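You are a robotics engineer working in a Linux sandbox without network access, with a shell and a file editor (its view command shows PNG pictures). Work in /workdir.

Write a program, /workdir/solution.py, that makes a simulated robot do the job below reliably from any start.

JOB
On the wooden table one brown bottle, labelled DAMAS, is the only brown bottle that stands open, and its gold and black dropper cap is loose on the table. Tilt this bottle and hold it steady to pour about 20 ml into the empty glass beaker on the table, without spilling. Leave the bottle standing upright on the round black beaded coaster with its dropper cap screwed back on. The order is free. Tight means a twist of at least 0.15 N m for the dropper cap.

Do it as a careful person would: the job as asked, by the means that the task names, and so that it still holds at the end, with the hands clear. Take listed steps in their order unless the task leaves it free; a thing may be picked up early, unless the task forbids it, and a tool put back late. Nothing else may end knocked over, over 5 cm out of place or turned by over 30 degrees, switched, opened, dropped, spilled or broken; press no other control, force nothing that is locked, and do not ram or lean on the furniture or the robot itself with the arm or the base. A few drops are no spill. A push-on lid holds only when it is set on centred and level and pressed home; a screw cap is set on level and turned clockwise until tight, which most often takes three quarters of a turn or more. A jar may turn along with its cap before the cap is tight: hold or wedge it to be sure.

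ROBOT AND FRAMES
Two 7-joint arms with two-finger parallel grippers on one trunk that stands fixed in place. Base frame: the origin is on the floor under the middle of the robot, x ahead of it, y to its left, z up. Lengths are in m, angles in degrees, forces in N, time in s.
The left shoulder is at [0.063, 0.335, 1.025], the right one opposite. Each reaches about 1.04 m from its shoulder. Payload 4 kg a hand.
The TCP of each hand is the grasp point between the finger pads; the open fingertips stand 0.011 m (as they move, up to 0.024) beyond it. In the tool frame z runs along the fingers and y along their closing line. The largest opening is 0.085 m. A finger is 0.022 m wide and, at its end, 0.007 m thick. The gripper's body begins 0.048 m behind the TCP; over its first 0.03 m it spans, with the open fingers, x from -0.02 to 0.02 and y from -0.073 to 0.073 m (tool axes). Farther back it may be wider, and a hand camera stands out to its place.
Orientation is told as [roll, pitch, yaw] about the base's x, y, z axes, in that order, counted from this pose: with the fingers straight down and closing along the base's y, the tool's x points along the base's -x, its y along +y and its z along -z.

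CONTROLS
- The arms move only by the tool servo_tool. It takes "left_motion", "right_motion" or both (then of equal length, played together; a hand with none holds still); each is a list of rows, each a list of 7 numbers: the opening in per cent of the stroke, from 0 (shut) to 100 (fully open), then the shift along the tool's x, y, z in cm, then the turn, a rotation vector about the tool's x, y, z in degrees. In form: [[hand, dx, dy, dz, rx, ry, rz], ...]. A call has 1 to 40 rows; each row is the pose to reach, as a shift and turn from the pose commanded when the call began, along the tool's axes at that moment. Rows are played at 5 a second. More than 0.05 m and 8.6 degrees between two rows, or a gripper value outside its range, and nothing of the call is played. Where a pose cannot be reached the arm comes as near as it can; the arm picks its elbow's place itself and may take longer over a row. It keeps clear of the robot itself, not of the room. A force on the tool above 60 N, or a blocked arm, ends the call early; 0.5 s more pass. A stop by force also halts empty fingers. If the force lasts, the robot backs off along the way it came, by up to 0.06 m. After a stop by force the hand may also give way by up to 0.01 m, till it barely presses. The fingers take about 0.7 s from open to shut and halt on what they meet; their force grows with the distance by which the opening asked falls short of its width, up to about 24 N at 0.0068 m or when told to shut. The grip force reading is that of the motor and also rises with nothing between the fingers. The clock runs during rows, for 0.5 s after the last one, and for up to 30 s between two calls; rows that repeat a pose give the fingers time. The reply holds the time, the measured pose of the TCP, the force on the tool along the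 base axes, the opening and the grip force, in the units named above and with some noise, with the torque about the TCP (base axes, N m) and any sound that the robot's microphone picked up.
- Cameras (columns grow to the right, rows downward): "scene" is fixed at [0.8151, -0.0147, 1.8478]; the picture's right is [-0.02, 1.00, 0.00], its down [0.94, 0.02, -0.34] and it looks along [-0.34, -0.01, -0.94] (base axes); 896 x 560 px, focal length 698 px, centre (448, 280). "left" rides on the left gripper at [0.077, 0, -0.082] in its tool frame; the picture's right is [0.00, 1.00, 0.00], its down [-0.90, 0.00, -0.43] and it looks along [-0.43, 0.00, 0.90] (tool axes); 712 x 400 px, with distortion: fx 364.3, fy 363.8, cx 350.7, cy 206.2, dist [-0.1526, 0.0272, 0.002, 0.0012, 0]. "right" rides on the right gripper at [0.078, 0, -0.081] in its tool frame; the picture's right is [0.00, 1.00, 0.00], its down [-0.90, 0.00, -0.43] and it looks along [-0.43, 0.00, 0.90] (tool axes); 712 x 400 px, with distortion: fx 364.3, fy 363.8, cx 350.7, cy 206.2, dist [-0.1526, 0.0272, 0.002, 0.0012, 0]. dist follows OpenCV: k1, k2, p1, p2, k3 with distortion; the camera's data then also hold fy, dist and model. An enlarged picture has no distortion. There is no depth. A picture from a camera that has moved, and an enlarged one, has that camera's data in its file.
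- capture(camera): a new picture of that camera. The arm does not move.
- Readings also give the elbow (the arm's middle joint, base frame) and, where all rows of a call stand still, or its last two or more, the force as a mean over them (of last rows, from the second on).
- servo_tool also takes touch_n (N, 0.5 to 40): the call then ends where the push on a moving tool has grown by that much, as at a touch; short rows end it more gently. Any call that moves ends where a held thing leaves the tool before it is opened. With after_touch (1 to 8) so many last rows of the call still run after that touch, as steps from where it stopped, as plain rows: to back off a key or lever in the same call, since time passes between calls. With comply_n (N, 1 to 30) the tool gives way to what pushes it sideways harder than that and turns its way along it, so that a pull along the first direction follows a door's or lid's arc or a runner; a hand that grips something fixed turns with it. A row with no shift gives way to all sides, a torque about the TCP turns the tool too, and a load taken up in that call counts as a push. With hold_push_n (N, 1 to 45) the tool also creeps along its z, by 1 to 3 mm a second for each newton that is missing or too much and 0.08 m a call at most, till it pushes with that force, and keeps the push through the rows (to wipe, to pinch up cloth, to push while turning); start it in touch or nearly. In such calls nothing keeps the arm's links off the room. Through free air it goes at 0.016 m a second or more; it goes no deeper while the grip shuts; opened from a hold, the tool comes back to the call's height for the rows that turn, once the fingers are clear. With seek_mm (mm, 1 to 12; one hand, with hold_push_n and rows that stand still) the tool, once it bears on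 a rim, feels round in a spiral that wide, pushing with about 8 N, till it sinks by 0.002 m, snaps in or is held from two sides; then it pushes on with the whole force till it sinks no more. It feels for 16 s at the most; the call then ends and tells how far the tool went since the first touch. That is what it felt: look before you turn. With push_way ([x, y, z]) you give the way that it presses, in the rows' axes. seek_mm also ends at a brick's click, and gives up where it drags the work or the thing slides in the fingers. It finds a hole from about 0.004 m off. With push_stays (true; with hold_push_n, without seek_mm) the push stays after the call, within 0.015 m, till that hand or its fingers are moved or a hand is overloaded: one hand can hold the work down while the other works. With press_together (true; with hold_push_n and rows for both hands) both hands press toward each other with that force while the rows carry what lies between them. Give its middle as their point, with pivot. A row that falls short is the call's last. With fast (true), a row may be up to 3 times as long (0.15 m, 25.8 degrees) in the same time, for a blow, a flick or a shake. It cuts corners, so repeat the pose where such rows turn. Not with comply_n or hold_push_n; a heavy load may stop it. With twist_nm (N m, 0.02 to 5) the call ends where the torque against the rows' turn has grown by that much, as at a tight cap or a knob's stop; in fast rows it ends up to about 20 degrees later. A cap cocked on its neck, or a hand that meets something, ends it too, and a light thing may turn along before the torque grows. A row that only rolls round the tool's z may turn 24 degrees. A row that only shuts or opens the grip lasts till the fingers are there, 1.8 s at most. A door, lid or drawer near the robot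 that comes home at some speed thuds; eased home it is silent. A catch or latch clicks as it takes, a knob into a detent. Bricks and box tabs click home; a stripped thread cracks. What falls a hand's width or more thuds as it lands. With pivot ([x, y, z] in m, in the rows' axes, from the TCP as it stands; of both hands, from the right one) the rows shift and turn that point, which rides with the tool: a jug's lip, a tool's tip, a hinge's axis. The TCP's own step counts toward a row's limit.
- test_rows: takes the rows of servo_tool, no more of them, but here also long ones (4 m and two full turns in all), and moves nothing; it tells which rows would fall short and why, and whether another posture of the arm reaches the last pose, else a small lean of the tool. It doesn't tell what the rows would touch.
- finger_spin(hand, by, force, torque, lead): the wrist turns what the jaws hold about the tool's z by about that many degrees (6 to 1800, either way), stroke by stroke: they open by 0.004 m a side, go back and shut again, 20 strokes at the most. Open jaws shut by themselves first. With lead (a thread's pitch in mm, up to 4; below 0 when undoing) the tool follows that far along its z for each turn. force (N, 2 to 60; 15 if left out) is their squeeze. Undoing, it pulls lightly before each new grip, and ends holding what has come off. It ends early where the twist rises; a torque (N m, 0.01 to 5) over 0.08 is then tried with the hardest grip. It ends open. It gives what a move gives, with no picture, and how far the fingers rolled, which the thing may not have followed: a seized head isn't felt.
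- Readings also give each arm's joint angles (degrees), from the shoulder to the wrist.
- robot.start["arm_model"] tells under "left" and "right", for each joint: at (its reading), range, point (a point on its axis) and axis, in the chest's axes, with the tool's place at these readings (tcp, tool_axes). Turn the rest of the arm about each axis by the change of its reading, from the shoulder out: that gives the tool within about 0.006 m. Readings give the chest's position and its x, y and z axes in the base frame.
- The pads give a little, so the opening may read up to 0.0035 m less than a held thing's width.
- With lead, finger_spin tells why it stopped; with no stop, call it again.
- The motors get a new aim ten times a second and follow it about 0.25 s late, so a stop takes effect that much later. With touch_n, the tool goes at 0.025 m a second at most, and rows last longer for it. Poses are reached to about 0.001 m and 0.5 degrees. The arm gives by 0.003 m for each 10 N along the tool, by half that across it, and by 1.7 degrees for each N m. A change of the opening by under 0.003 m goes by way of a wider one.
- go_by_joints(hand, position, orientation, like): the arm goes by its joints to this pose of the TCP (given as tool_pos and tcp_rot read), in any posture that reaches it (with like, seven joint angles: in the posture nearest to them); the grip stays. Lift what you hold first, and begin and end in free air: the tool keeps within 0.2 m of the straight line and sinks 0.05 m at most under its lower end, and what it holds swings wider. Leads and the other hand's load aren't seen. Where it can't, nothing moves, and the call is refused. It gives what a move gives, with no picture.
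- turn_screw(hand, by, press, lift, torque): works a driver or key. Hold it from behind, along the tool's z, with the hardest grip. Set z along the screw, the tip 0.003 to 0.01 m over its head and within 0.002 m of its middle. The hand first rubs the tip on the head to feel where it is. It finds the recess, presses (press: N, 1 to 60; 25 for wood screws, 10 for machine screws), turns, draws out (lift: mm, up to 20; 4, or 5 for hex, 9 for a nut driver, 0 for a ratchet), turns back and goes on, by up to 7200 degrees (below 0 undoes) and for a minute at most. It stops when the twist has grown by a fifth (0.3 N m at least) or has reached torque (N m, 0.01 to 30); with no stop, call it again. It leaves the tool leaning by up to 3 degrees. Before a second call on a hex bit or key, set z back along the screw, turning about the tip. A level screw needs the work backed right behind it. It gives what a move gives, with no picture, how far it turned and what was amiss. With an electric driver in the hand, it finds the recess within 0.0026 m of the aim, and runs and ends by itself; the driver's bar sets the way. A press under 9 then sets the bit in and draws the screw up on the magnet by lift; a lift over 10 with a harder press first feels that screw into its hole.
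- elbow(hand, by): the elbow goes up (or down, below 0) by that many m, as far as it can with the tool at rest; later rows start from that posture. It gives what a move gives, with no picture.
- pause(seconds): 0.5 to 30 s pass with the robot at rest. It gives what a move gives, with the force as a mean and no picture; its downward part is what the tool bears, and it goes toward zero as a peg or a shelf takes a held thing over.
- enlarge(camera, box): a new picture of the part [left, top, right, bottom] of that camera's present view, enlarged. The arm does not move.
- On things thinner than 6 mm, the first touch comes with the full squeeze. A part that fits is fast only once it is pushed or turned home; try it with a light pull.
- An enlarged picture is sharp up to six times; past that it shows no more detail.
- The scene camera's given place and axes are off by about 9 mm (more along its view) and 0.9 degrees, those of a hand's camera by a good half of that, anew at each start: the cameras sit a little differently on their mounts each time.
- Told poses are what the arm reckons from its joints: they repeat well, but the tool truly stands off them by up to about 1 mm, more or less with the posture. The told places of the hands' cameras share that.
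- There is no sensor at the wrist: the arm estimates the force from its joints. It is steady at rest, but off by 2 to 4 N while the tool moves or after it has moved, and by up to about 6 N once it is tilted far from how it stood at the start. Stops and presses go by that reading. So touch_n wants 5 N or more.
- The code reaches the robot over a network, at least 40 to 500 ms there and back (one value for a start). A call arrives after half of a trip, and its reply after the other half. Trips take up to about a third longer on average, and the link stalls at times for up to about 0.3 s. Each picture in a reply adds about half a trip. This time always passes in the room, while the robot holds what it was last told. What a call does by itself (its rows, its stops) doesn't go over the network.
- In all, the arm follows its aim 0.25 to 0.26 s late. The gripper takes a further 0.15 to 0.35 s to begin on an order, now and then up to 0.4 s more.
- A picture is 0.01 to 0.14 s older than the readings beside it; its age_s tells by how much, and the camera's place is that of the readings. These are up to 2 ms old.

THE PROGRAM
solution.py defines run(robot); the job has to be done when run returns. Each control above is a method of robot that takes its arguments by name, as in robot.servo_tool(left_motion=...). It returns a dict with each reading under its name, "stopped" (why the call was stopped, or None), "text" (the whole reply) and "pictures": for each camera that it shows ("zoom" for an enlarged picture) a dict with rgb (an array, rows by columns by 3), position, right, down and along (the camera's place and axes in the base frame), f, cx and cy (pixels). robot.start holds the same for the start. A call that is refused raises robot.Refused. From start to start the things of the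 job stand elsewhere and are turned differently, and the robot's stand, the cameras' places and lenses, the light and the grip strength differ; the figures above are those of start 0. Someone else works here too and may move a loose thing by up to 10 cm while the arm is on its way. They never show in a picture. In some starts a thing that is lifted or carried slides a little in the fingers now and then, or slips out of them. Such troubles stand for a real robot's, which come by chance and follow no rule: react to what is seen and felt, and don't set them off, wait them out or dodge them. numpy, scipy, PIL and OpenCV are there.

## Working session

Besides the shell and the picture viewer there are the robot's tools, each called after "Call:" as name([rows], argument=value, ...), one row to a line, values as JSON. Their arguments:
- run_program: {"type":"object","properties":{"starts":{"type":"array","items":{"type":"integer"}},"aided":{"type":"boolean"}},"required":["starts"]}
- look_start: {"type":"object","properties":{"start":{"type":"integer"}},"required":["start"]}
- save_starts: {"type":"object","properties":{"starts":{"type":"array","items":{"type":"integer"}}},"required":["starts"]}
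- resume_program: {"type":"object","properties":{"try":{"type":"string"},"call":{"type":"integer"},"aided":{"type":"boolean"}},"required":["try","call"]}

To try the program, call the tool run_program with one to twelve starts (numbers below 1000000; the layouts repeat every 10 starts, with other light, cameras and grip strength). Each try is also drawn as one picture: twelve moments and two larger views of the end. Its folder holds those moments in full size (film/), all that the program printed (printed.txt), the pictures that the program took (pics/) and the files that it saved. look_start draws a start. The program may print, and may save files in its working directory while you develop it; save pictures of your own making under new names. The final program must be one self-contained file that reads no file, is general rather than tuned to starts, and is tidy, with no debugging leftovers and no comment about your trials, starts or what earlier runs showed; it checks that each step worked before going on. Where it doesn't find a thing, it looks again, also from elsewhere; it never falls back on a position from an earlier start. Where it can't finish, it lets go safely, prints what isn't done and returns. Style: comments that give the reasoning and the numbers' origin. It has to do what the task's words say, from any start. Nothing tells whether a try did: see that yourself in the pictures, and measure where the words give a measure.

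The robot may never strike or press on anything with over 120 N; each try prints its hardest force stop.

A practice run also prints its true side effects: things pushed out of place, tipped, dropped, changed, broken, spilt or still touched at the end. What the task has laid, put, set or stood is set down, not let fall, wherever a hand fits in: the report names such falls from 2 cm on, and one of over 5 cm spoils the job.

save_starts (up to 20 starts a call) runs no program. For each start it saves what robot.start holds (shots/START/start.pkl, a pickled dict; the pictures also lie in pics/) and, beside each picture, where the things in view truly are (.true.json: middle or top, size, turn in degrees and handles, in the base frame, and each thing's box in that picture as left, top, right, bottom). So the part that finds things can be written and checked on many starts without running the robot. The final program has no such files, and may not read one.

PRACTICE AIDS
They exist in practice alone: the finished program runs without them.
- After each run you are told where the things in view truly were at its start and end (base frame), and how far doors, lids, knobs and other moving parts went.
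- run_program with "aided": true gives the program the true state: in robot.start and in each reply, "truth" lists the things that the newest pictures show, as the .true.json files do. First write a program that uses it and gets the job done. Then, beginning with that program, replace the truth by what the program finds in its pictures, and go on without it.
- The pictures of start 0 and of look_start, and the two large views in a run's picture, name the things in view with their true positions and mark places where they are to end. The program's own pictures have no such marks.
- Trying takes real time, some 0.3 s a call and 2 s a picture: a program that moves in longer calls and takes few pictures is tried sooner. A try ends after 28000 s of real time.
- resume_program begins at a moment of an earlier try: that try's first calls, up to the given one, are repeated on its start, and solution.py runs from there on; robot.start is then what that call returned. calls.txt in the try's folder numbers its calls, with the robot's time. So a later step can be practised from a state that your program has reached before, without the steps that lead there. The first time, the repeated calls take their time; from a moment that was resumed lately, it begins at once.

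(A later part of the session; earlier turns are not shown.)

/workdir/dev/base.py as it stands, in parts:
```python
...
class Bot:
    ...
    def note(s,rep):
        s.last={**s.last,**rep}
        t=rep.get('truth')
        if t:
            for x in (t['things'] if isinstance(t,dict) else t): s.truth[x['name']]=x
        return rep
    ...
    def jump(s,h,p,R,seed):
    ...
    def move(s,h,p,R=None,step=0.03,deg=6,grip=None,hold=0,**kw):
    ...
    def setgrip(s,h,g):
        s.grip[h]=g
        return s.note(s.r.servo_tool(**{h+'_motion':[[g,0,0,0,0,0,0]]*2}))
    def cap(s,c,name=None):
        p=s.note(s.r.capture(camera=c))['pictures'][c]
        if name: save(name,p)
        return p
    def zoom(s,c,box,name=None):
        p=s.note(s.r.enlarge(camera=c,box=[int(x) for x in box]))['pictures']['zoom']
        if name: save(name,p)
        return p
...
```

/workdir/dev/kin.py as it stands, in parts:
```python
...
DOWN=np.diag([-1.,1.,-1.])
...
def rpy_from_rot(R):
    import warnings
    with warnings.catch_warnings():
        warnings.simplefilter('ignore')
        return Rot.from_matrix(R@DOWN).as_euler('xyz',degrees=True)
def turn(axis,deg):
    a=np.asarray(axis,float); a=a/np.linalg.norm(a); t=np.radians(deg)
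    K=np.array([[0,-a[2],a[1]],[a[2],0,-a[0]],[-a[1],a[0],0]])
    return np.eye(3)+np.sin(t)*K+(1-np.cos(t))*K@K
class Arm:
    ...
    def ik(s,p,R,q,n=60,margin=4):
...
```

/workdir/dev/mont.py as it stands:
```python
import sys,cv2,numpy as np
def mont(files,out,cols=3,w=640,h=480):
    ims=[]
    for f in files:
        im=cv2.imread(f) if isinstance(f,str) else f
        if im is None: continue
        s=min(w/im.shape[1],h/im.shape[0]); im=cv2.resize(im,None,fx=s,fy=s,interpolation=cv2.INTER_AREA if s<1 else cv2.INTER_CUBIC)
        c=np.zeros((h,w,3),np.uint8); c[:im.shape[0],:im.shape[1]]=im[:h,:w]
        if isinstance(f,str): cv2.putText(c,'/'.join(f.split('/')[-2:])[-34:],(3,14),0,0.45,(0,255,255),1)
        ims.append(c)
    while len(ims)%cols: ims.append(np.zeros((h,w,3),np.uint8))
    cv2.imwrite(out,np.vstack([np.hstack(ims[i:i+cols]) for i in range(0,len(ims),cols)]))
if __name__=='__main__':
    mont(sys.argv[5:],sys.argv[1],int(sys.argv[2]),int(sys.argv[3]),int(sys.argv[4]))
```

```bash
cd /workdir; ls runs; cd runs/008_start0; head -20 printed.txt | cut -c1-200; tail -5 calls.txt; python3 /workdir/dev/mont.py /tmp/b.png 3 640 360 cap_held2.png pres.png presz.png h?.png ins.png after.png
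```

```text
002_start0
003_start0
004_start0
005_start0
006_start0
007_start0
008_start0
[21.1, 41.6, -5.1, 28.2, 3.6, 110.4, 156.2] 64.1
[20.2, 38.6, 4.4, 27.7, -2.9, 113.8, 92.2] 66.5
[24.6, 38.4, 20.1, 28.8, -13.3, 113.8, 6.1] 69.4
[29.6, 21.6, 20.4, 59.3, -10.6, 80.5, 8.1] 70.9
[31.8, 10.5, 19.4, 81.9, -10.0, 49.0, 10.1] 73.0
[29.0, 3.6, 14.7, 103.2, -21.7, 14.2, 23.2] 74.4
[-28.4, 10.2, -49.1, 120.3, -4.2, -27.3, 11.3] 77.5
[-23.6, 17.0, -46.0, 126.5, -1.2, -48.8, 12.7] 78.5
[-76.4, 51.1, -86.8, 115.6, 63.4, -18.1, -8.0] 80.3
80.3 [('dropper bottle', [0.641, 0.299, 1.003], -90.0, 0), ('dropper cap', [0.641, 0.299, 1.163], 56.0, 0)]
83.1 [('dropper bottle', [0.641, 0.299, 1.003], -90.0, 0), ('dropper cap', [0.641, 0.299, 1.163], 56.0, 0)]
dropper bottle {'name': 'dropper bottle', 'centre': [0.641, 0.299, 1.003], 'size': [0.048, 0.048, 0.127], 'yaw': -90.0, 'tilt': 0, 'foot_top_z': [0.94, 1.067]}
90.4 [('dropper bottle', [0.641, 0.3, 1.004], -90.0, 0), ('dropper cap', [0.641, 0.299, 1.163], 56.0, 0)]
92.8 [('dropper bottle', [0.641, 0.3, 1.003], -90.0, 0), ('dropper cap', [0.641, 0.299, 1.138], 56.0, 0)] [0.6305, 0.3064, 1.1754] [-2.1, 0.1, 0.1]
94.3 [('dropper bottle', [0.641, 0.3, 1.003], -90.0, 0), ('dropper cap', [0.641, 0.299, 1.124], 56.0, 0)] [0.6306, 0.3061, 1.1605] [-3.0, -0.1, 1.2]
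96.3 [('dropper bottle', [0.641, 0.3, 1.003], -90.0, 0), ('dropper cap', [0.641, 0.299, 1.093], 56.0, 0)] [0.6305, 0.3065, 1.1296] [-1.1, -0.4, 1.1]
98.5 [('dropper bottle', [0.641, 0.3, 1.003], -90.0, 0), ('dropper cap', [0.642, 0.299, 1.053], 56.0, 0)] [0.6309, 0.3059, 1.0899] [-2.9, 0.2, 0.2]
99.6 [('dropper bottle', [0.641, 0.3, 1.003], -90.0, 0), ('dropper cap', [0.642, 0.3, 1.046], 56.0, 0)] [0.631, 0.3067, 1.0834] [-2.9, -0.2, 0.0]
stopped stopped in row 13 (left hand): the force on the tool changed by as much as was asked; the commanded pose now lies on the row's line, as far along as the tool got
103.0 [('dropper bottle', [0.641, 0.299, 1.004], -90.0, 0), ('dropper cap', [0.641, 0.299, 1.028], 56.0, 0)] time_s: 103.0
65 104.6 s servo_tool
66 104.7 s capture
67 105.9 s servo_tool
68 105.9 s capture
69 107.5 s servo_tool
```

View /tmp/b.png

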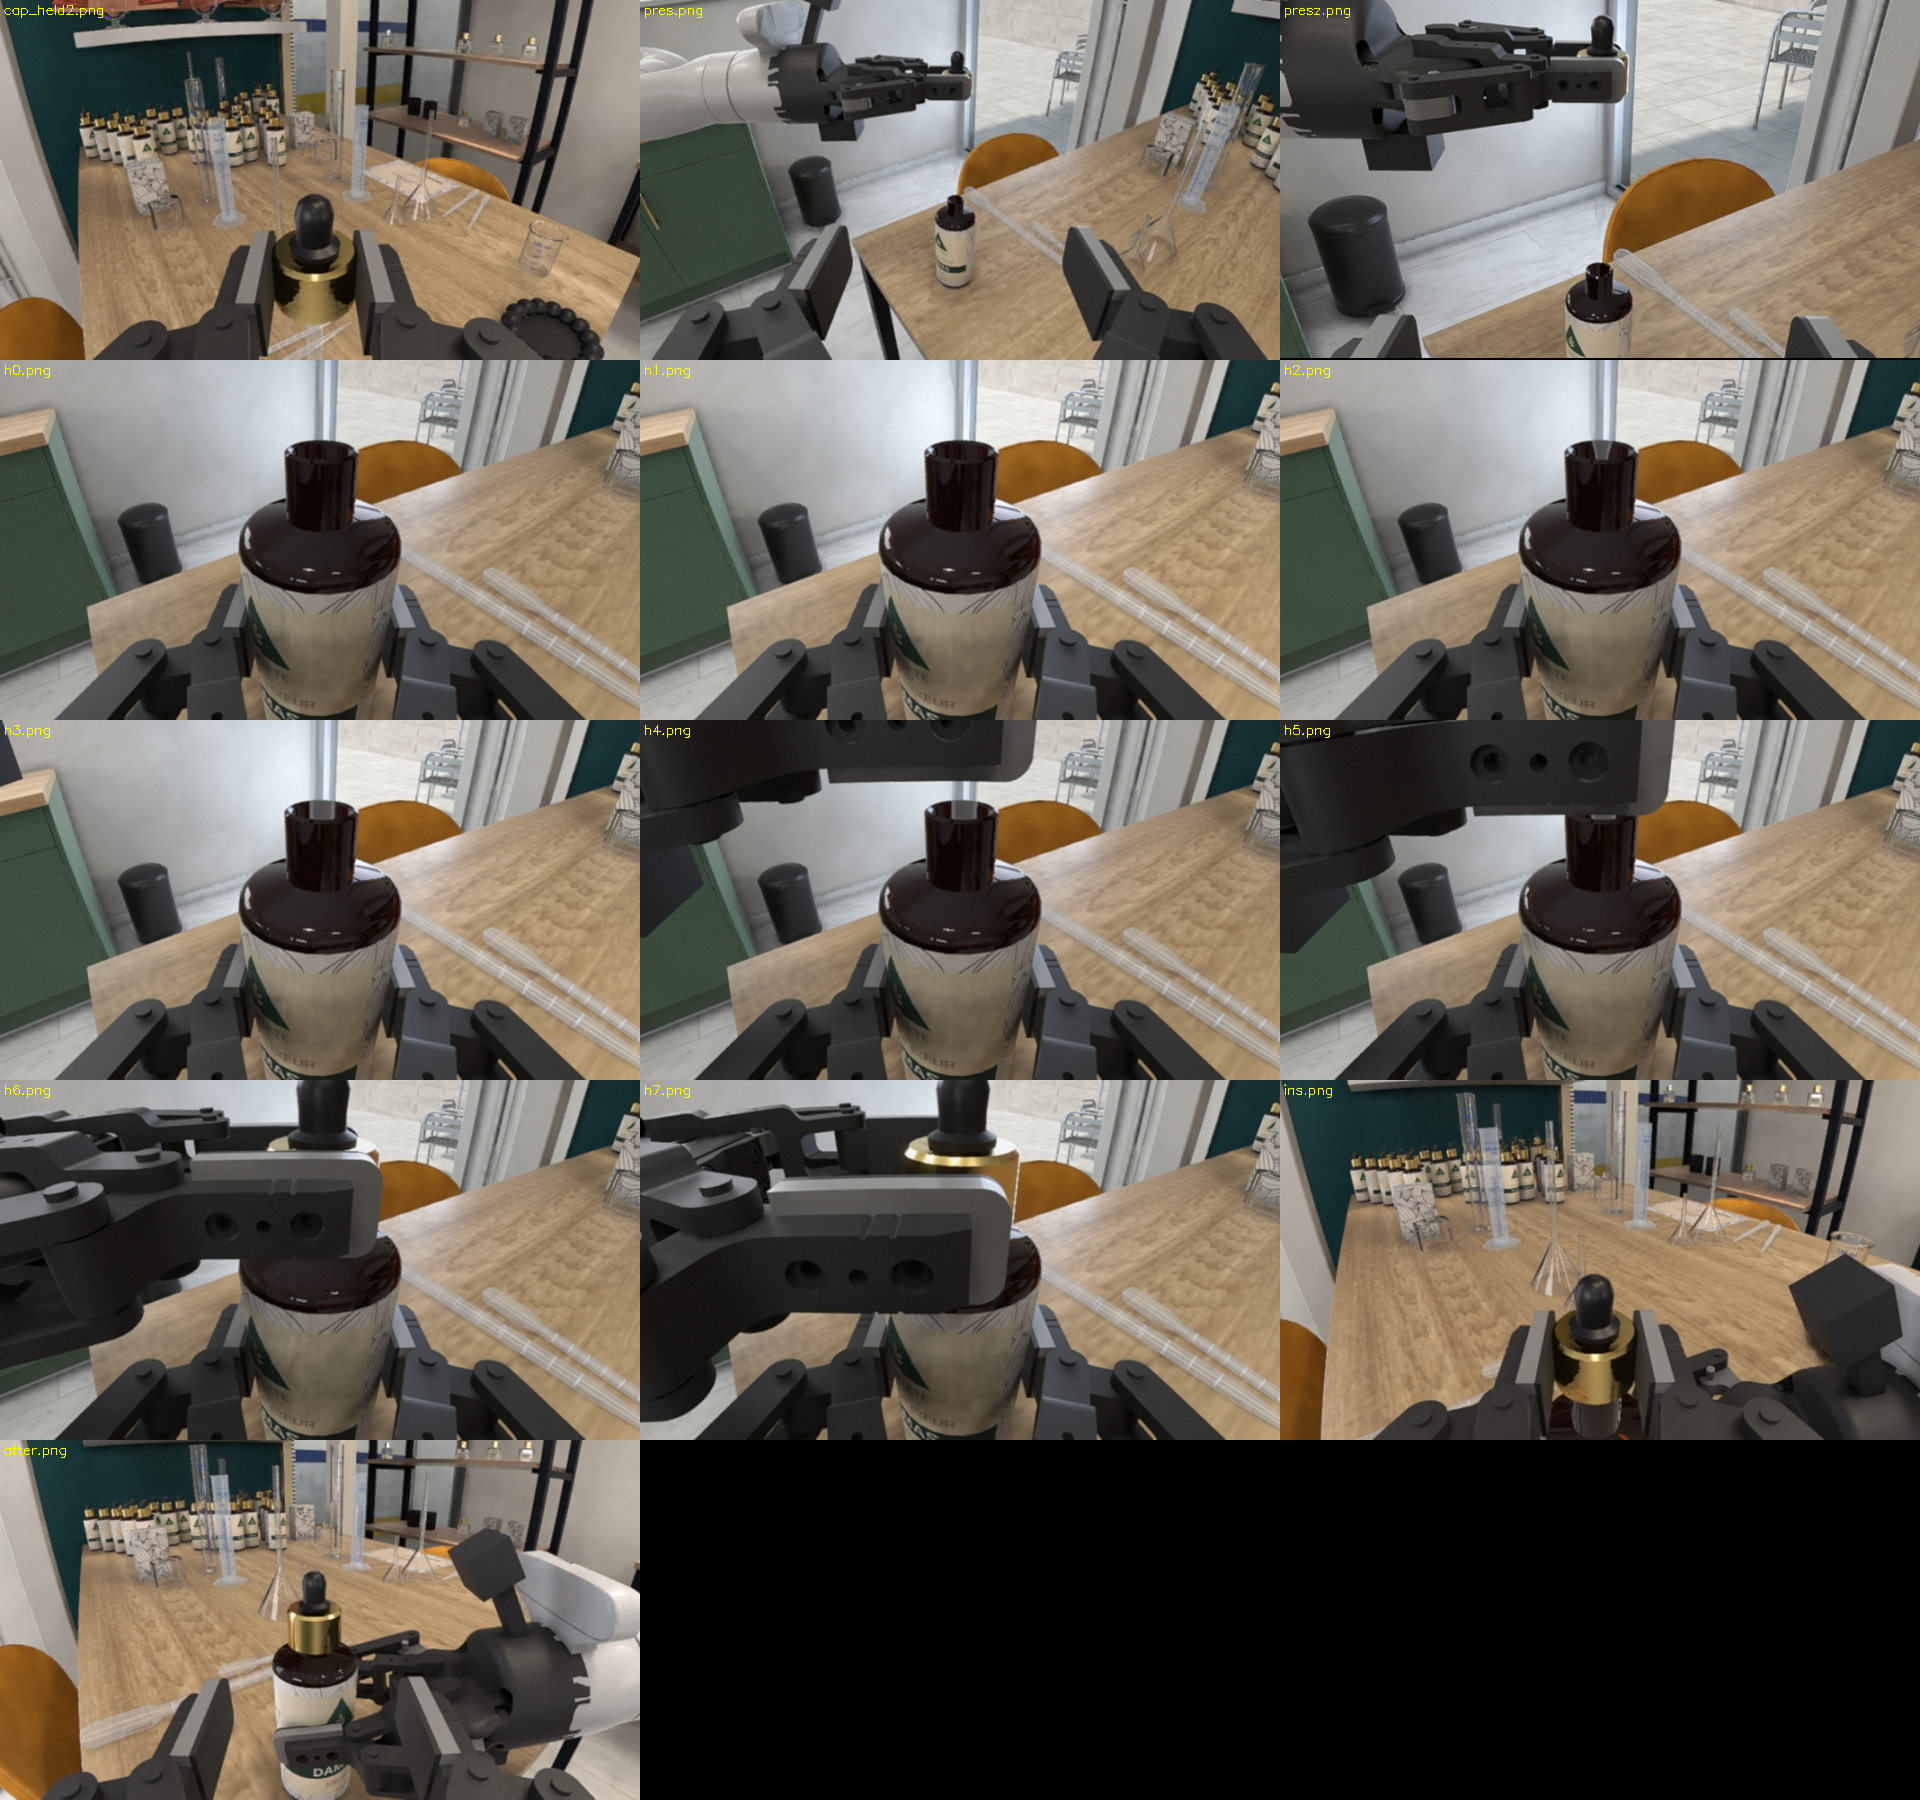

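```bash
cd /workdir; cat > dev/e5.py <<'E'
def run(robot):
    b=Bot(robot); b.grip['right']=0; b.grip['left']=70
    Z=0.94
    def show(*n): print(round(b.last['time_s'],1),[(t['name'],t['centre'],t['yaw'],t['tilt']) for t in b.last['truth'] if t['name'] in('dropper bottle','dropper cap')],*n)
    S=np.array([0.641,0.299,Z])
    p=b.cap('right','c0'); b.zoom('right',[200,0,520,180],'c0z')
    R=turn([0,0,1],-35)@DOWN
    P=S+[-0.11,0.08,0.22]
    q,ok=b.arm['left'].ik(P,R,[-10,30,0,60,0,90,150]); print(q,ok)
    try:
        rep=b.note(robot.go_by_joints(hand='left',position=list(map(float,P)),orientation=list(map(float,rpy_from_rot(R))),like=list(map(float,q))))
        print(rep['text'])
    except robot.Refused as e:
        print('refused',e); b.jump('left',P,R,q)
    b.move('left',S+[0,0,0.18]); print(b.last['left_joint angles'],b.last['left_tool_pos']); b.cap('left','top0')
    b.move('left',S+[0,0,0.138],step=0.008,grip=55); b.cap('left','top1'); b.cap('right','c1')
    rep=b.setgrip('left',0); b.cap('right','c2'); show(rep['left_width'],rep['left_wrist_force'],rep['left_ft_torque'])
    rep=b.note(robot.finger_spin(hand='left',by=900,force=24,torque=0.25,lead=2.5)); print(rep['text'])
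    b.cap('right','c3'); b.cap('left','top2'); show()
    print(b.last['truth'])
E
cat dev/model.py dev/kin.py dev/base.py dev/e5.py > solution.py
```

```text
(no output)
```

Call:
resume_program(try="008_start0", call=69, aided=true)

```text
start 0: the program ran to its end; ended at 170 s after 13 calls; force stops 0; side effects: essence damas is still touched; picture: runs/009_start0/film.png
truly, at the start (base frame, m): dropper bottle middle [0.77, 0.05, 1.003], turned -90.0 degrees; glass beaker middle [0.679, -0.158, 0.977], turned -172.0 degrees; beaded black coaster middle [0.601, -0.026, 0.951], turned 81.0 degrees; dropper cap middle [0.677, 0.11, 0.955], turned -90.0 degrees
truly, at the end (base frame, m): dropper bottle middle [0.642, 0.299, 1.003], turned -90.0 degrees; glass beaker middle [0.679, -0.158, 0.977], turned -172.0 degrees; beaded black coaster middle [0.601, -0.026, 0.951], turned 81.0 degrees; dropper cap middle [0.642, 0.299, 1.025], turned 65.0 degrees; long plastic pipette middle [0.775, 0.296, 0.947], turned -177.0 degrees; short plastic pipette middle [0.8, 0.231, 0.945], turned 178.0 degrees; small glass funnel middle [0.856, 0.166, 0.985], turned -90.0 degrees; long glass funnel middle [0.925, 0.163, 1.045], turned -90.0 degrees
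729]
chest position: [-0.0, 0.0, 1.0249]
chest axes: [[1.0, 0.0, 0.0], [0.0, 1.0, 0.0], [0.0, 0.0, 1.0]]
[-7.4, 46.6, -45.5, 29.4, -146.3, -110.6, 20.5] [0.6411, 0.299, 1.1207]
128.3 [('dropper bottle', [0.641, 0.299, 1.004], -90.0, 0), ('dropper cap', [0.641, 0.299, 1.028], 56.0, 0)] 0.0291 [-1.4, 0.0, 1.0] [0.11, -0.26, -0.04]
time_s: 169.7
left_tool_pos: [0.6412, 0.2992, 1.0755]
left_tcp_rot: [0.1, -0.1, -43.7]
left_wrist_force: [-0.8, -0.2, -0.7]
left_mean force: [-1.05, 0.13, -0.51]
left_ft_torque: [0.12, -0.14, 0.03]
left_width: 0.0442
left_grip_force: 0.1
left_joint angles: [-13.9, 47.5, -55.4, 42.3, -141.5, -102.5, 23.0]
left_elbow: [0.3559, 0.412, 1.3132]
right_tool_pos: [0.6413, 0.2993, 1.0047]
right_tcp_rot: [-0.5, 81.9, -126.0]
right_wrist_force: [1.3, -4.1, -1.9]
right_mean force: [1.22, -4.18, -1.82]
right_ft_torque: [0.31, -0.2, 0.24]
right_width: 0.0464
right_grip_force: 23.0
right_joint angles: [38.0, 53.9, -9.0, 82.8, 16.3, -38.0, -4.2]
right_elbow: [0.331, -0.125, 1.2729]
chest position: [-0.0, 0.0, 1.0249]
chest axes: [[1.0, 0.0, 0.0], [0.0, 1.0, 0.0], [0.0, 0.0, 1.0]]
fingers rolled: 357.0
strokes: 5
stopped: the twist at the wrist rose to the torque asked for
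169.7 [('dropper bottle', [0.642, 0.299, 1.003], -90.0, 0), ('dropper cap', [0.642, 0.299, 1.025], 65.0, 0)]
[{'name': 'dropper bottle', 'centre': [0.642, 0.299, 1.003], 'size': [0.048, 0.048, 0.127], 'yaw': -90.0, 'tilt': 0, 'foot_top_z': [0.94, 1.067]}, {'name': 'glass beaker', 'centre': [0.679, -0.158, 0.977], 'size': [0.054, 0.054, 0.073], 'yaw': -172.0, 'tilt': 0, 'foot_top_z': [0.94, 1.013]}, {'name': 'beaded black coaster', 'centre': [0.601, -0.026, 0.951], 'size': [0.125, 0.125, 0.021], 'yaw': 81.0, 'tilt': 0, 'foot_top_z': [0.94, 0.961]}, {'name': 'dropper cap', 'centre': [0.642, 0.299, 1.025], 'size': [0.029, 0.029, 0.131], 'yaw': 65.0, 'tilt': 0, 'foot_top_z': [0.959, 1.09]}, {'name': 'long plastic pipette', 'centre': [0.775, 0.296, 0.947], 'size': [0.02, 0.02, 0.299], 'yaw': -177.0, 'tilt': 89, 'foot_top_z': [0.93, 0.963]}, {'name': 'short plastic pipette', 'centre': [0.8, 0.231, 0.945], 'size': [0.013, 0.013, 0.156], 'yaw': 178.0, 'tilt': 88, 'foot_top_z': [0.934, 0.956]}, {'name': 'small glass funnel', 'centre': [0.856, 0.166, 0.985], 'size': [0.048, 0.045, 0.09], 'yaw': -90.0, 'tilt': 180, 'foot_top_z': [0.94, 1.03]}, {'name': 'long glass funnel', 'centre': [0.925, 0.163, 1.045], 'size': [0.075, 0.071, 0.21], 'yaw': -90.0, 'tilt': 180, 'foot_top_z': [0.94, 1.15]}]
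```

```bash
cd /workdir; cd runs/009_start0; head -12 printed.txt | cut -c1-200; python3 /workdir/dev/mont.py /tmp/b.png 3 640 360 c0.png c0z.png top0.png top1.png c1.png c2.png c3.png top2.png
```

```text
[ -42.29380852   49.47485913 -107.29014664   68.23522728   57.18871386
  113.          171.        ] False
time_s: 123.1
left_tool_pos: [0.5311, 0.3793, 1.1595]
left_tcp_rot: [0.0, 0.1, -35.1]
left_wrist_force: [-2.4, 0.5, -1.1]
left_ft_torque: [0.08, -0.4, 0.12]
left_width: 0.0602
left_grip_force: 0.1
left_joint angles: [-30.6, 30.0, -51.5, 55.3, -156.1, -103.9, 24.2]
left_elbow: [0.2329, 0.442, 1.3918]
right_tool_pos: [0.6412, 0.2994, 1.0047]
```

View /tmp/b.png

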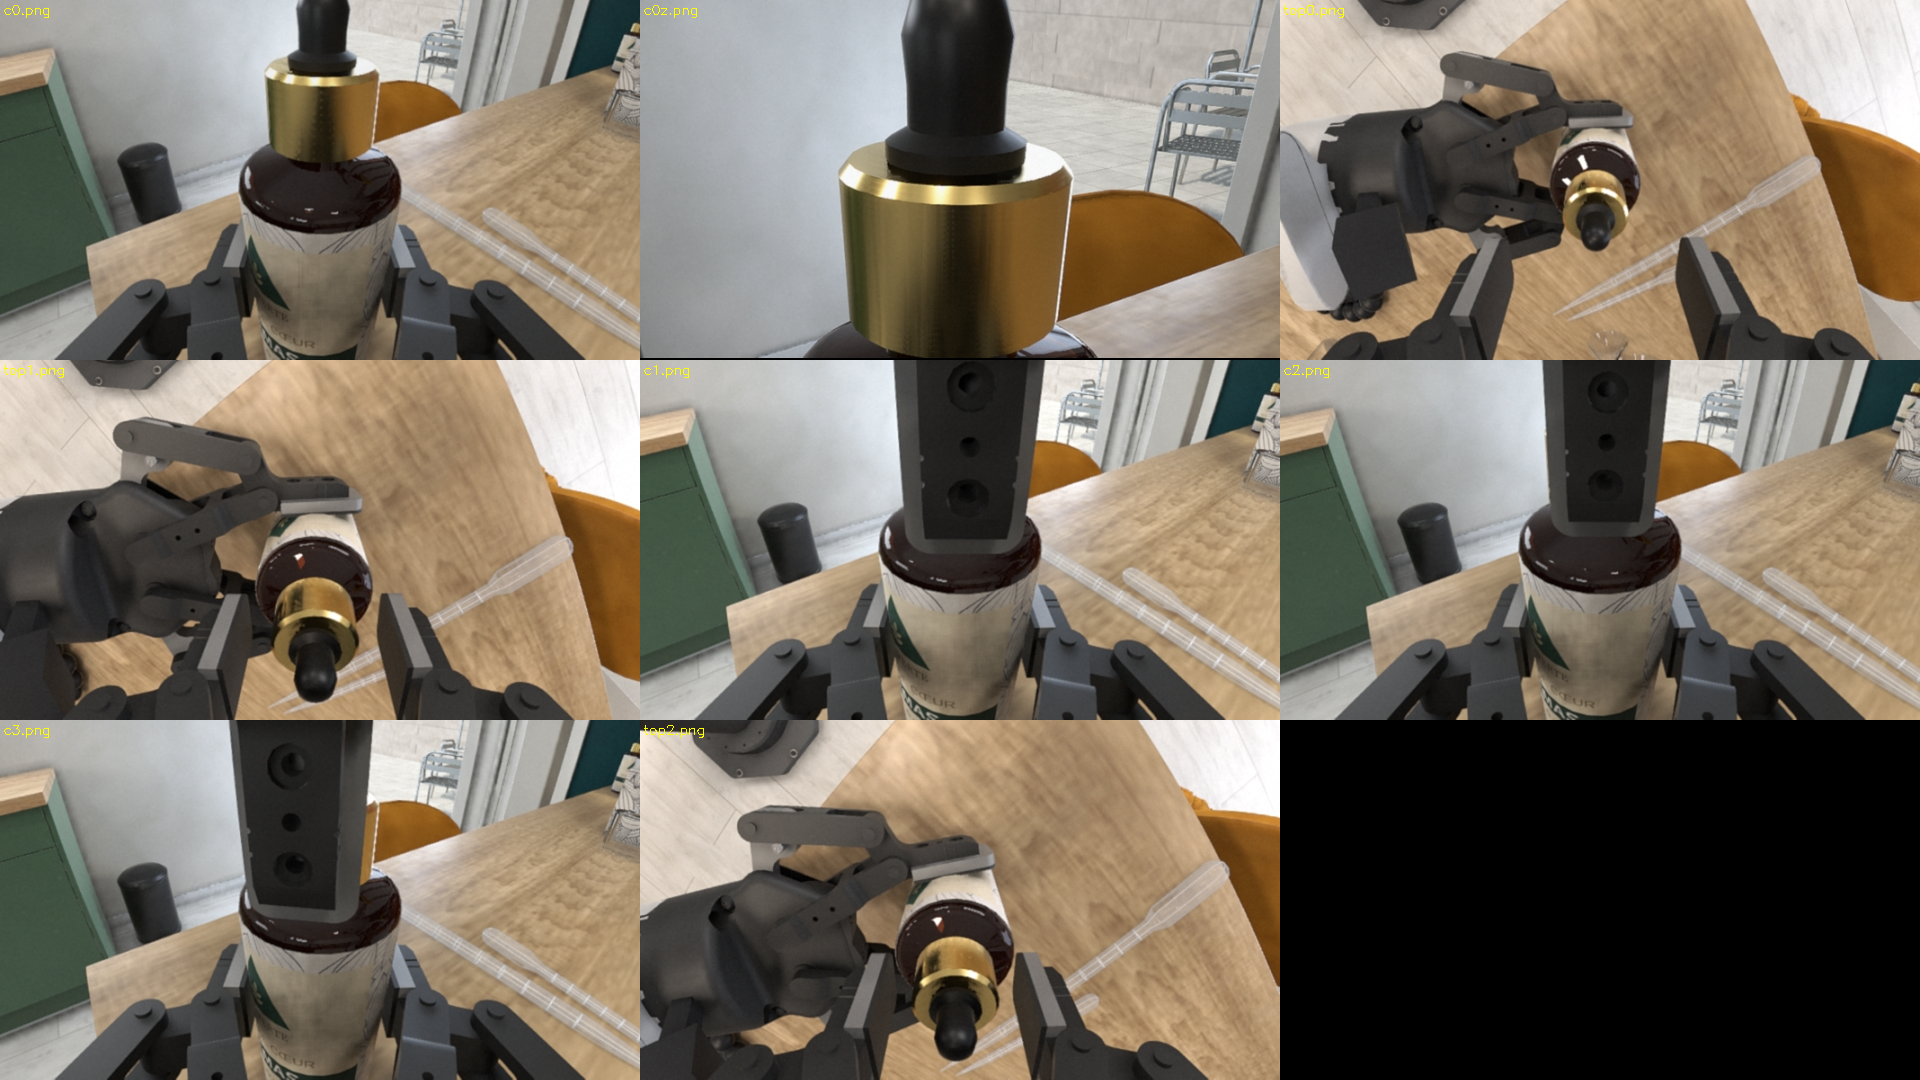

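```bash
cd /workdir; tail -5 runs/009_start0/calls.txt; ls -la --time-style=full-iso runs/00[5789]*/printed.txt runs/00[5789]*/solution.py; cat > dev/e6.py <<'E'
def run(robot):
    b=Bot(robot); b.grip['right']=0
    def tq(n):
        v=[robot.pause(seconds=0.5) for _ in range(4)]
        t=np.array([[r['left_ft_torque'][2],r['right_ft_torque'][2]] for r in v]); r=v[-1]
        print(n,t.mean(0).round(3),t.std(0).round(3),r['left_tcp_rot'],[(x['yaw'],x['centre'][2]) for x in r['truth'] if x['name'] in('dropper bottle','dropper cap')])
    tq('open'); b.setgrip('left',0); tq('shut')
    for k in range(8):
        r=robot.servo_tool(left_motion=[[0,0,0,0,0,0,1.5]]); tq('cw%d'%k)
        if 'sound' in r['text']: print(r['text'])
    b.setgrip('left',50); tq('open'); b.setgrip('left',0); tq('shut')
    for k in range(12):
        r=robot.servo_tool(left_motion=[[0,0,0,0,0,0,-2 if k<8 else -6]]); tq('ccw%d'%k)
    rep=robot.finger_spin(hand='left',by=200,force=24,torque=0.3,lead=2.5); print(rep['text'][-120:],[k for k in rep]); tq('spun')
    rep=robot.finger_spin(hand='left',by=200,force=24,torque=0.3,lead=2.5); print(rep['text'][-120:]); tq('spun')
    rep=robot.finger_spin(hand='left',by=200,force=24,torque=0.5,lead=2.5); print(rep['text'][-120:]); tq('spun')
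E
cat dev/model.py dev/kin.py dev/base.py dev/e6.py > solution.py
```

```text
78 128.3 s servo_tool
79 128.4 s capture
80 169.7 s finger_spin
81 169.8 s capture
82 169.9 s capture
-rw-r--r-- 1 agent agent  826 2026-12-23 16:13:34.860374461 +0000 runs/005_start0/printed.txt
-rw-r--r-- 1 agent agent 8222 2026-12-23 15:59:24.399216184 +0000 runs/005_start0/solution.py
-rw-r--r-- 1 agent agent 4172 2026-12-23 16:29:32.296721093 +0000 runs/007_start0/printed.txt
-rw-r--r-- 1 agent agent 8322 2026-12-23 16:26:06.471675115 +0000 runs/007_start0/solution.py
-rw-r--r-- 1 agent agent 3091 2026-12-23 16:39:03.512715408 +0000 runs/008_start0/printed.txt
-rw-r--r-- 1 agent agent 9128 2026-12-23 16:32:11.747484261 +0000 runs/008_start0/solution.py
-rw-r--r-- 1 agent agent 3198 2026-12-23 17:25:58.479658768 +0000 runs/009_start0/printed.txt
-rw-r--r-- 1 agent agent 8660 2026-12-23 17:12:30.350929205 +0000 runs/009_start0/solution.py
```

Call:
resume_program(try="009_start0", call=82, aided=true)

```text
start 0: the program ran to its end; ended at 343 s after 134 calls; force stops 0; side effects: essence damas is still touched; picture: runs/010_start0/film.png
truly, at the start (base frame, m): dropper bottle middle [0.77, 0.05, 1.003], turned -90.0 degrees; glass beaker middle [0.679, -0.158, 0.977], turned -172.0 degrees; beaded black coaster middle [0.601, -0.026, 0.951], turned 81.0 degrees; dropper cap middle [0.677, 0.11, 0.955], turned -90.0 degrees
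truly, at the end (base frame, m): dropper bottle middle [0.641, 0.299, 1.003], turned -103.0 degrees; glass beaker middle [0.679, -0.158, 0.977], turned -172.0 degrees; beaded black coaster middle [0.601, -0.026, 0.951], turned 81.0 degrees; dropper cap middle [0.641, 0.299, 1.024], turned 43.0 degrees; long plastic pipette middle [0.775, 0.296, 0.947], turned -177.0 degrees; short plastic pipette middle [0.8, 0.231, 0.945], turned 178.0 degrees; small glass funnel middle [0.856, 0.166, 0.985], turned -90.0 degrees; long glass funnel middle [0.925, 0.163, 1.045], turned -90.0 degrees
 1.025)]
cw5 [0.335 0.023] [0.029 0.051] [0.1, 0.2, -54.9] [(-90.0, 1.004), (56.0, 1.025)]
cw6 [ 0.282 -0.01 ] [0.086 0.061] [0.1, 0.2, -56.3] [(-91.0, 1.004), (55.0, 1.025)]
cw7 [ 0.505 -0.208] [0.047 0.074] [0.0, 0.2, -57.5] [(-91.0, 1.004), (55.0, 1.025)]
open [0.045 0.12 ] [0.018 0.019] [0.0, 0.2, -58.2] [(-90.0, 1.004), (56.0, 1.025)]
shut [-0.008  0.18 ] [0.008 0.021] [0.0, 0.2, -58.2] [(-90.0, 1.004), (56.0, 1.025)]
ccw0 [-0.262  0.455] [0.016 0.066] [0.1, 0.2, -56.6] [(-90.0, 1.003), (57.0, 1.025)]
ccw1 [-0.178  0.362] [0.063 0.115] [0.1, 0.2, -54.6] [(-90.0, 1.004), (58.0, 1.025)]
ccw2 [-0.195  0.522] [0.07  0.069] [0.1, 0.2, -52.4] [(-90.0, 1.004), (61.0, 1.025)]
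ccw3 [-0.232  0.617] [0.038 0.055] [0.1, 0.2, -50.6] [(-90.0, 1.004), (62.0, 1.025)]
ccw4 [-0.07  0.66] [0.032 0.109] [0.1, 0.2, -48.7] [(-90.0, 1.003), (64.0, 1.025)]
ccw5 [-0.048  0.458] [0.065 0.047] [0.1, 0.2, -46.5] [(-90.0, 1.003), (66.0, 1.025)]
ccw6 [-0.072  0.385] [0.013 0.082] [0.1, 0.2, -44.4] [(-90.0, 1.003), (68.0, 1.025)]
ccw7 [-0.1   0.34] [0.014 0.029] [0.1, 0.1, -42.5] [(-90.0, 1.003), (70.0, 1.025)]
ccw8 [-0.103  0.242] [0.004 0.02 ] [0.1, 0.1, -36.4] [(-90.0, 1.003), (76.0, 1.025)]
ccw9 [-0.038  0.193] [0.008 0.019] [0.1, 0.1, -30.2] [(-90.0, 1.003), (82.0, 1.025)]
ccw10 [-0.05   0.162] [0.    0.011] [0.1, 0.1, -24.1] [(-90.0, 1.003), (89.0, 1.025)]
ccw11 [-0.055  0.228] [0.009 0.019] [0.1, 0.1, -18.4] [(-90.0, 1.003), (94.0, 1.025)]
1.0, 0.0], [0.0, 0.0, 1.0]]
fingers rolled: 51.0
strokes: 2
stopped: the twist at the wrist rose to the torque asked for ['stopped', 'text', 'time_s', 'left_tool_pos', 'left_tcp_rot', 'left_wrist_force', 'left_mean force', 'left_ft_torque', 'left_width', 'left_grip_force', 'left_joint angles', 'left_elbow', 'right_tool_pos', 'right_tcp_rot', 'right_wrist_force', 'right_mean force', 'right_ft_torque', 'right_width', 'right_grip_force', 'right_joint angles', 'right_elbow', 'chest position', 'chest axes', 'fingers rolled', 'strokes', 'truth', 'pictures']
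spun [-0.065  0.128] [0.017 0.013] [0.0, -0.1, -13.3] [(-93.0, 1.004), (54.0, 1.025)]
 1.0, 0.0], [0.0, 0.0, 1.0]]
fingers rolled: 1.0
strokes: 2
stopped: the twist at the wrist rose to the torque asked for
spun [0.023 0.09 ] [0.004 0.007] [0.0, 0.0, -23.9] [(-102.0, 1.003), (44.0, 1.024)]
 1.0, 0.0], [0.0, 0.0, 1.0]]
fingers rolled: 1.0
strokes: 2
stopped: the twist at the wrist rose to the torque asked for
spun [0.002 0.367] [0.004 0.011] [-0.1, 0.1, -29.0] [(-103.0, 1.003), (43.0, 1.024)]
```

```bash
cd /workdir; cat runs/010*/printed.txt
```

```text
open [0.11  0.265] [0.022 0.009] [0.1, 0.2, -46.2] [(-90.0, 1.004), (63.0, 1.025)]
shut [0.052 0.208] [0.008 0.015] [0.2, 0.2, -46.2] [(-90.0, 1.004), (63.0, 1.025)]
cw0 [ 0.328 -0.06 ] [0.059 0.031] [0.2, 0.2, -47.4] [(-90.0, 1.004), (63.0, 1.025)]
cw1 [ 0.302 -0.062] [0.072 0.086] [0.1, 0.2, -49.0] [(-90.0, 1.004), (62.0, 1.025)]
cw2 [ 0.28  -0.048] [0.037 0.06 ] [0.1, 0.2, -50.4] [(-90.0, 1.004), (61.0, 1.025)]
cw3 [ 0.208 -0.22 ] [0.101 0.041] [0.1, 0.2, -52.0] [(-90.0, 1.004), (59.0, 1.025)]
cw4 [ 0.205 -0.073] [0.057 0.102] [0.1, 0.2, -53.2] [(-90.0, 1.004), (58.0, 1.025)]
cw5 [0.335 0.023] [0.029 0.051] [0.1, 0.2, -54.9] [(-90.0, 1.004), (56.0, 1.025)]
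cw6 [ 0.282 -0.01 ] [0.086 0.061] [0.1, 0.2, -56.3] [(-91.0, 1.004), (55.0, 1.025)]
cw7 [ 0.505 -0.208] [0.047 0.074] [0.0, 0.2, -57.5] [(-91.0, 1.004), (55.0, 1.025)]
open [0.045 0.12 ] [0.018 0.019] [0.0, 0.2, -58.2] [(-90.0, 1.004), (56.0, 1.025)]
shut [-0.008  0.18 ] [0.008 0.021] [0.0, 0.2, -58.2] [(-90.0, 1.004), (56.0, 1.025)]
ccw0 [-0.262  0.455] [0.016 0.066] [0.1, 0.2, -56.6] [(-90.0, 1.003), (57.0, 1.025)]
ccw1 [-0.178  0.362] [0.063 0.115] [0.1, 0.2, -54.6] [(-90.0, 1.004), (58.0, 1.025)]
ccw2 [-0.195  0.522] [0.07  0.069] [0.1, 0.2, -52.4] [(-90.0, 1.004), (61.0, 1.025)]
ccw3 [-0.232  0.617] [0.038 0.055] [0.1, 0.2, -50.6] [(-90.0, 1.004), (62.0, 1.025)]
ccw4 [-0.07  0.66] [0.032 0.109] [0.1, 0.2, -48.7] [(-90.0, 1.003), (64.0, 1.025)]
ccw5 [-0.048  0.458] [0.065 0.047] [0.1, 0.2, -46.5] [(-90.0, 1.003), (66.0, 1.025)]
ccw6 [-0.072  0.385] [0.013 0.082] [0.1, 0.2, -44.4] [(-90.0, 1.003), (68.0, 1.025)]
ccw7 [-0.1   0.34] [0.014 0.029] [0.1, 0.1, -42.5] [(-90.0, 1.003), (70.0, 1.025)]
ccw8 [-0.103  0.242] [0.004 0.02 ] [0.1, 0.1, -36.4] [(-90.0, 1.003), (76.0, 1.025)]
ccw9 [-0.038  0.193] [0.008 0.019] [0.1, 0.1, -30.2] [(-90.0, 1.003), (82.0, 1.025)]
ccw10 [-0.05   0.162] [0.    0.011] [0.1, 0.1, -24.1] [(-90.0, 1.003), (89.0, 1.025)]
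ccw11 [-0.055  0.228] [0.009 0.019] [0.1, 0.1, -18.4] [(-90.0, 1.003), (94.0, 1.025)]
1.0, 0.0], [0.0, 0.0, 1.0]]
fingers rolled: 51.0
strokes: 2
stopped: the twist at the wrist rose to the torque asked for ['stopped', 'text', 'time_s', 'left_tool_pos', 'left_tcp_rot', 'left_wrist_force', 'left_mean force', 'left_ft_torque', 'left_width', 'left_grip_force', 'left_joint angles', 'left_elbow', 'right_tool_pos', 'right_tcp_rot', 'right_wrist_force', 'right_mean force', 'right_ft_torque', 'right_width', 'right_grip_force', 'right_joint angles', 'right_elbow', 'chest position', 'chest axes', 'fingers rolled', 'strokes', 'truth', 'pictures']
spun [-0.065  0.128] [0.017 0.013] [0.0, -0.1, -13.3] [(-93.0, 1.004), (54.0, 1.025)]
 1.0, 0.0], [0.0, 0.0, 1.0]]
fingers rolled: 1.0
strokes: 2
stopped: the twist at the wrist rose to the torque asked for
spun [0.023 0.09 ] [0.004 0.007] [0.0, 0.0, -23.9] [(-102.0, 1.003), (44.0, 1.024)]
 1.0, 0.0], [0.0, 0.0, 1.0]]
fingers rolled: 1.0
strokes: 2
stopped: the twist at the wrist rose to the torque asked for
spun [0.002 0.367] [0.004 0.011] [-0.1, 0.1, -29.0] [(-103.0, 1.003), (43.0, 1.024)]
```

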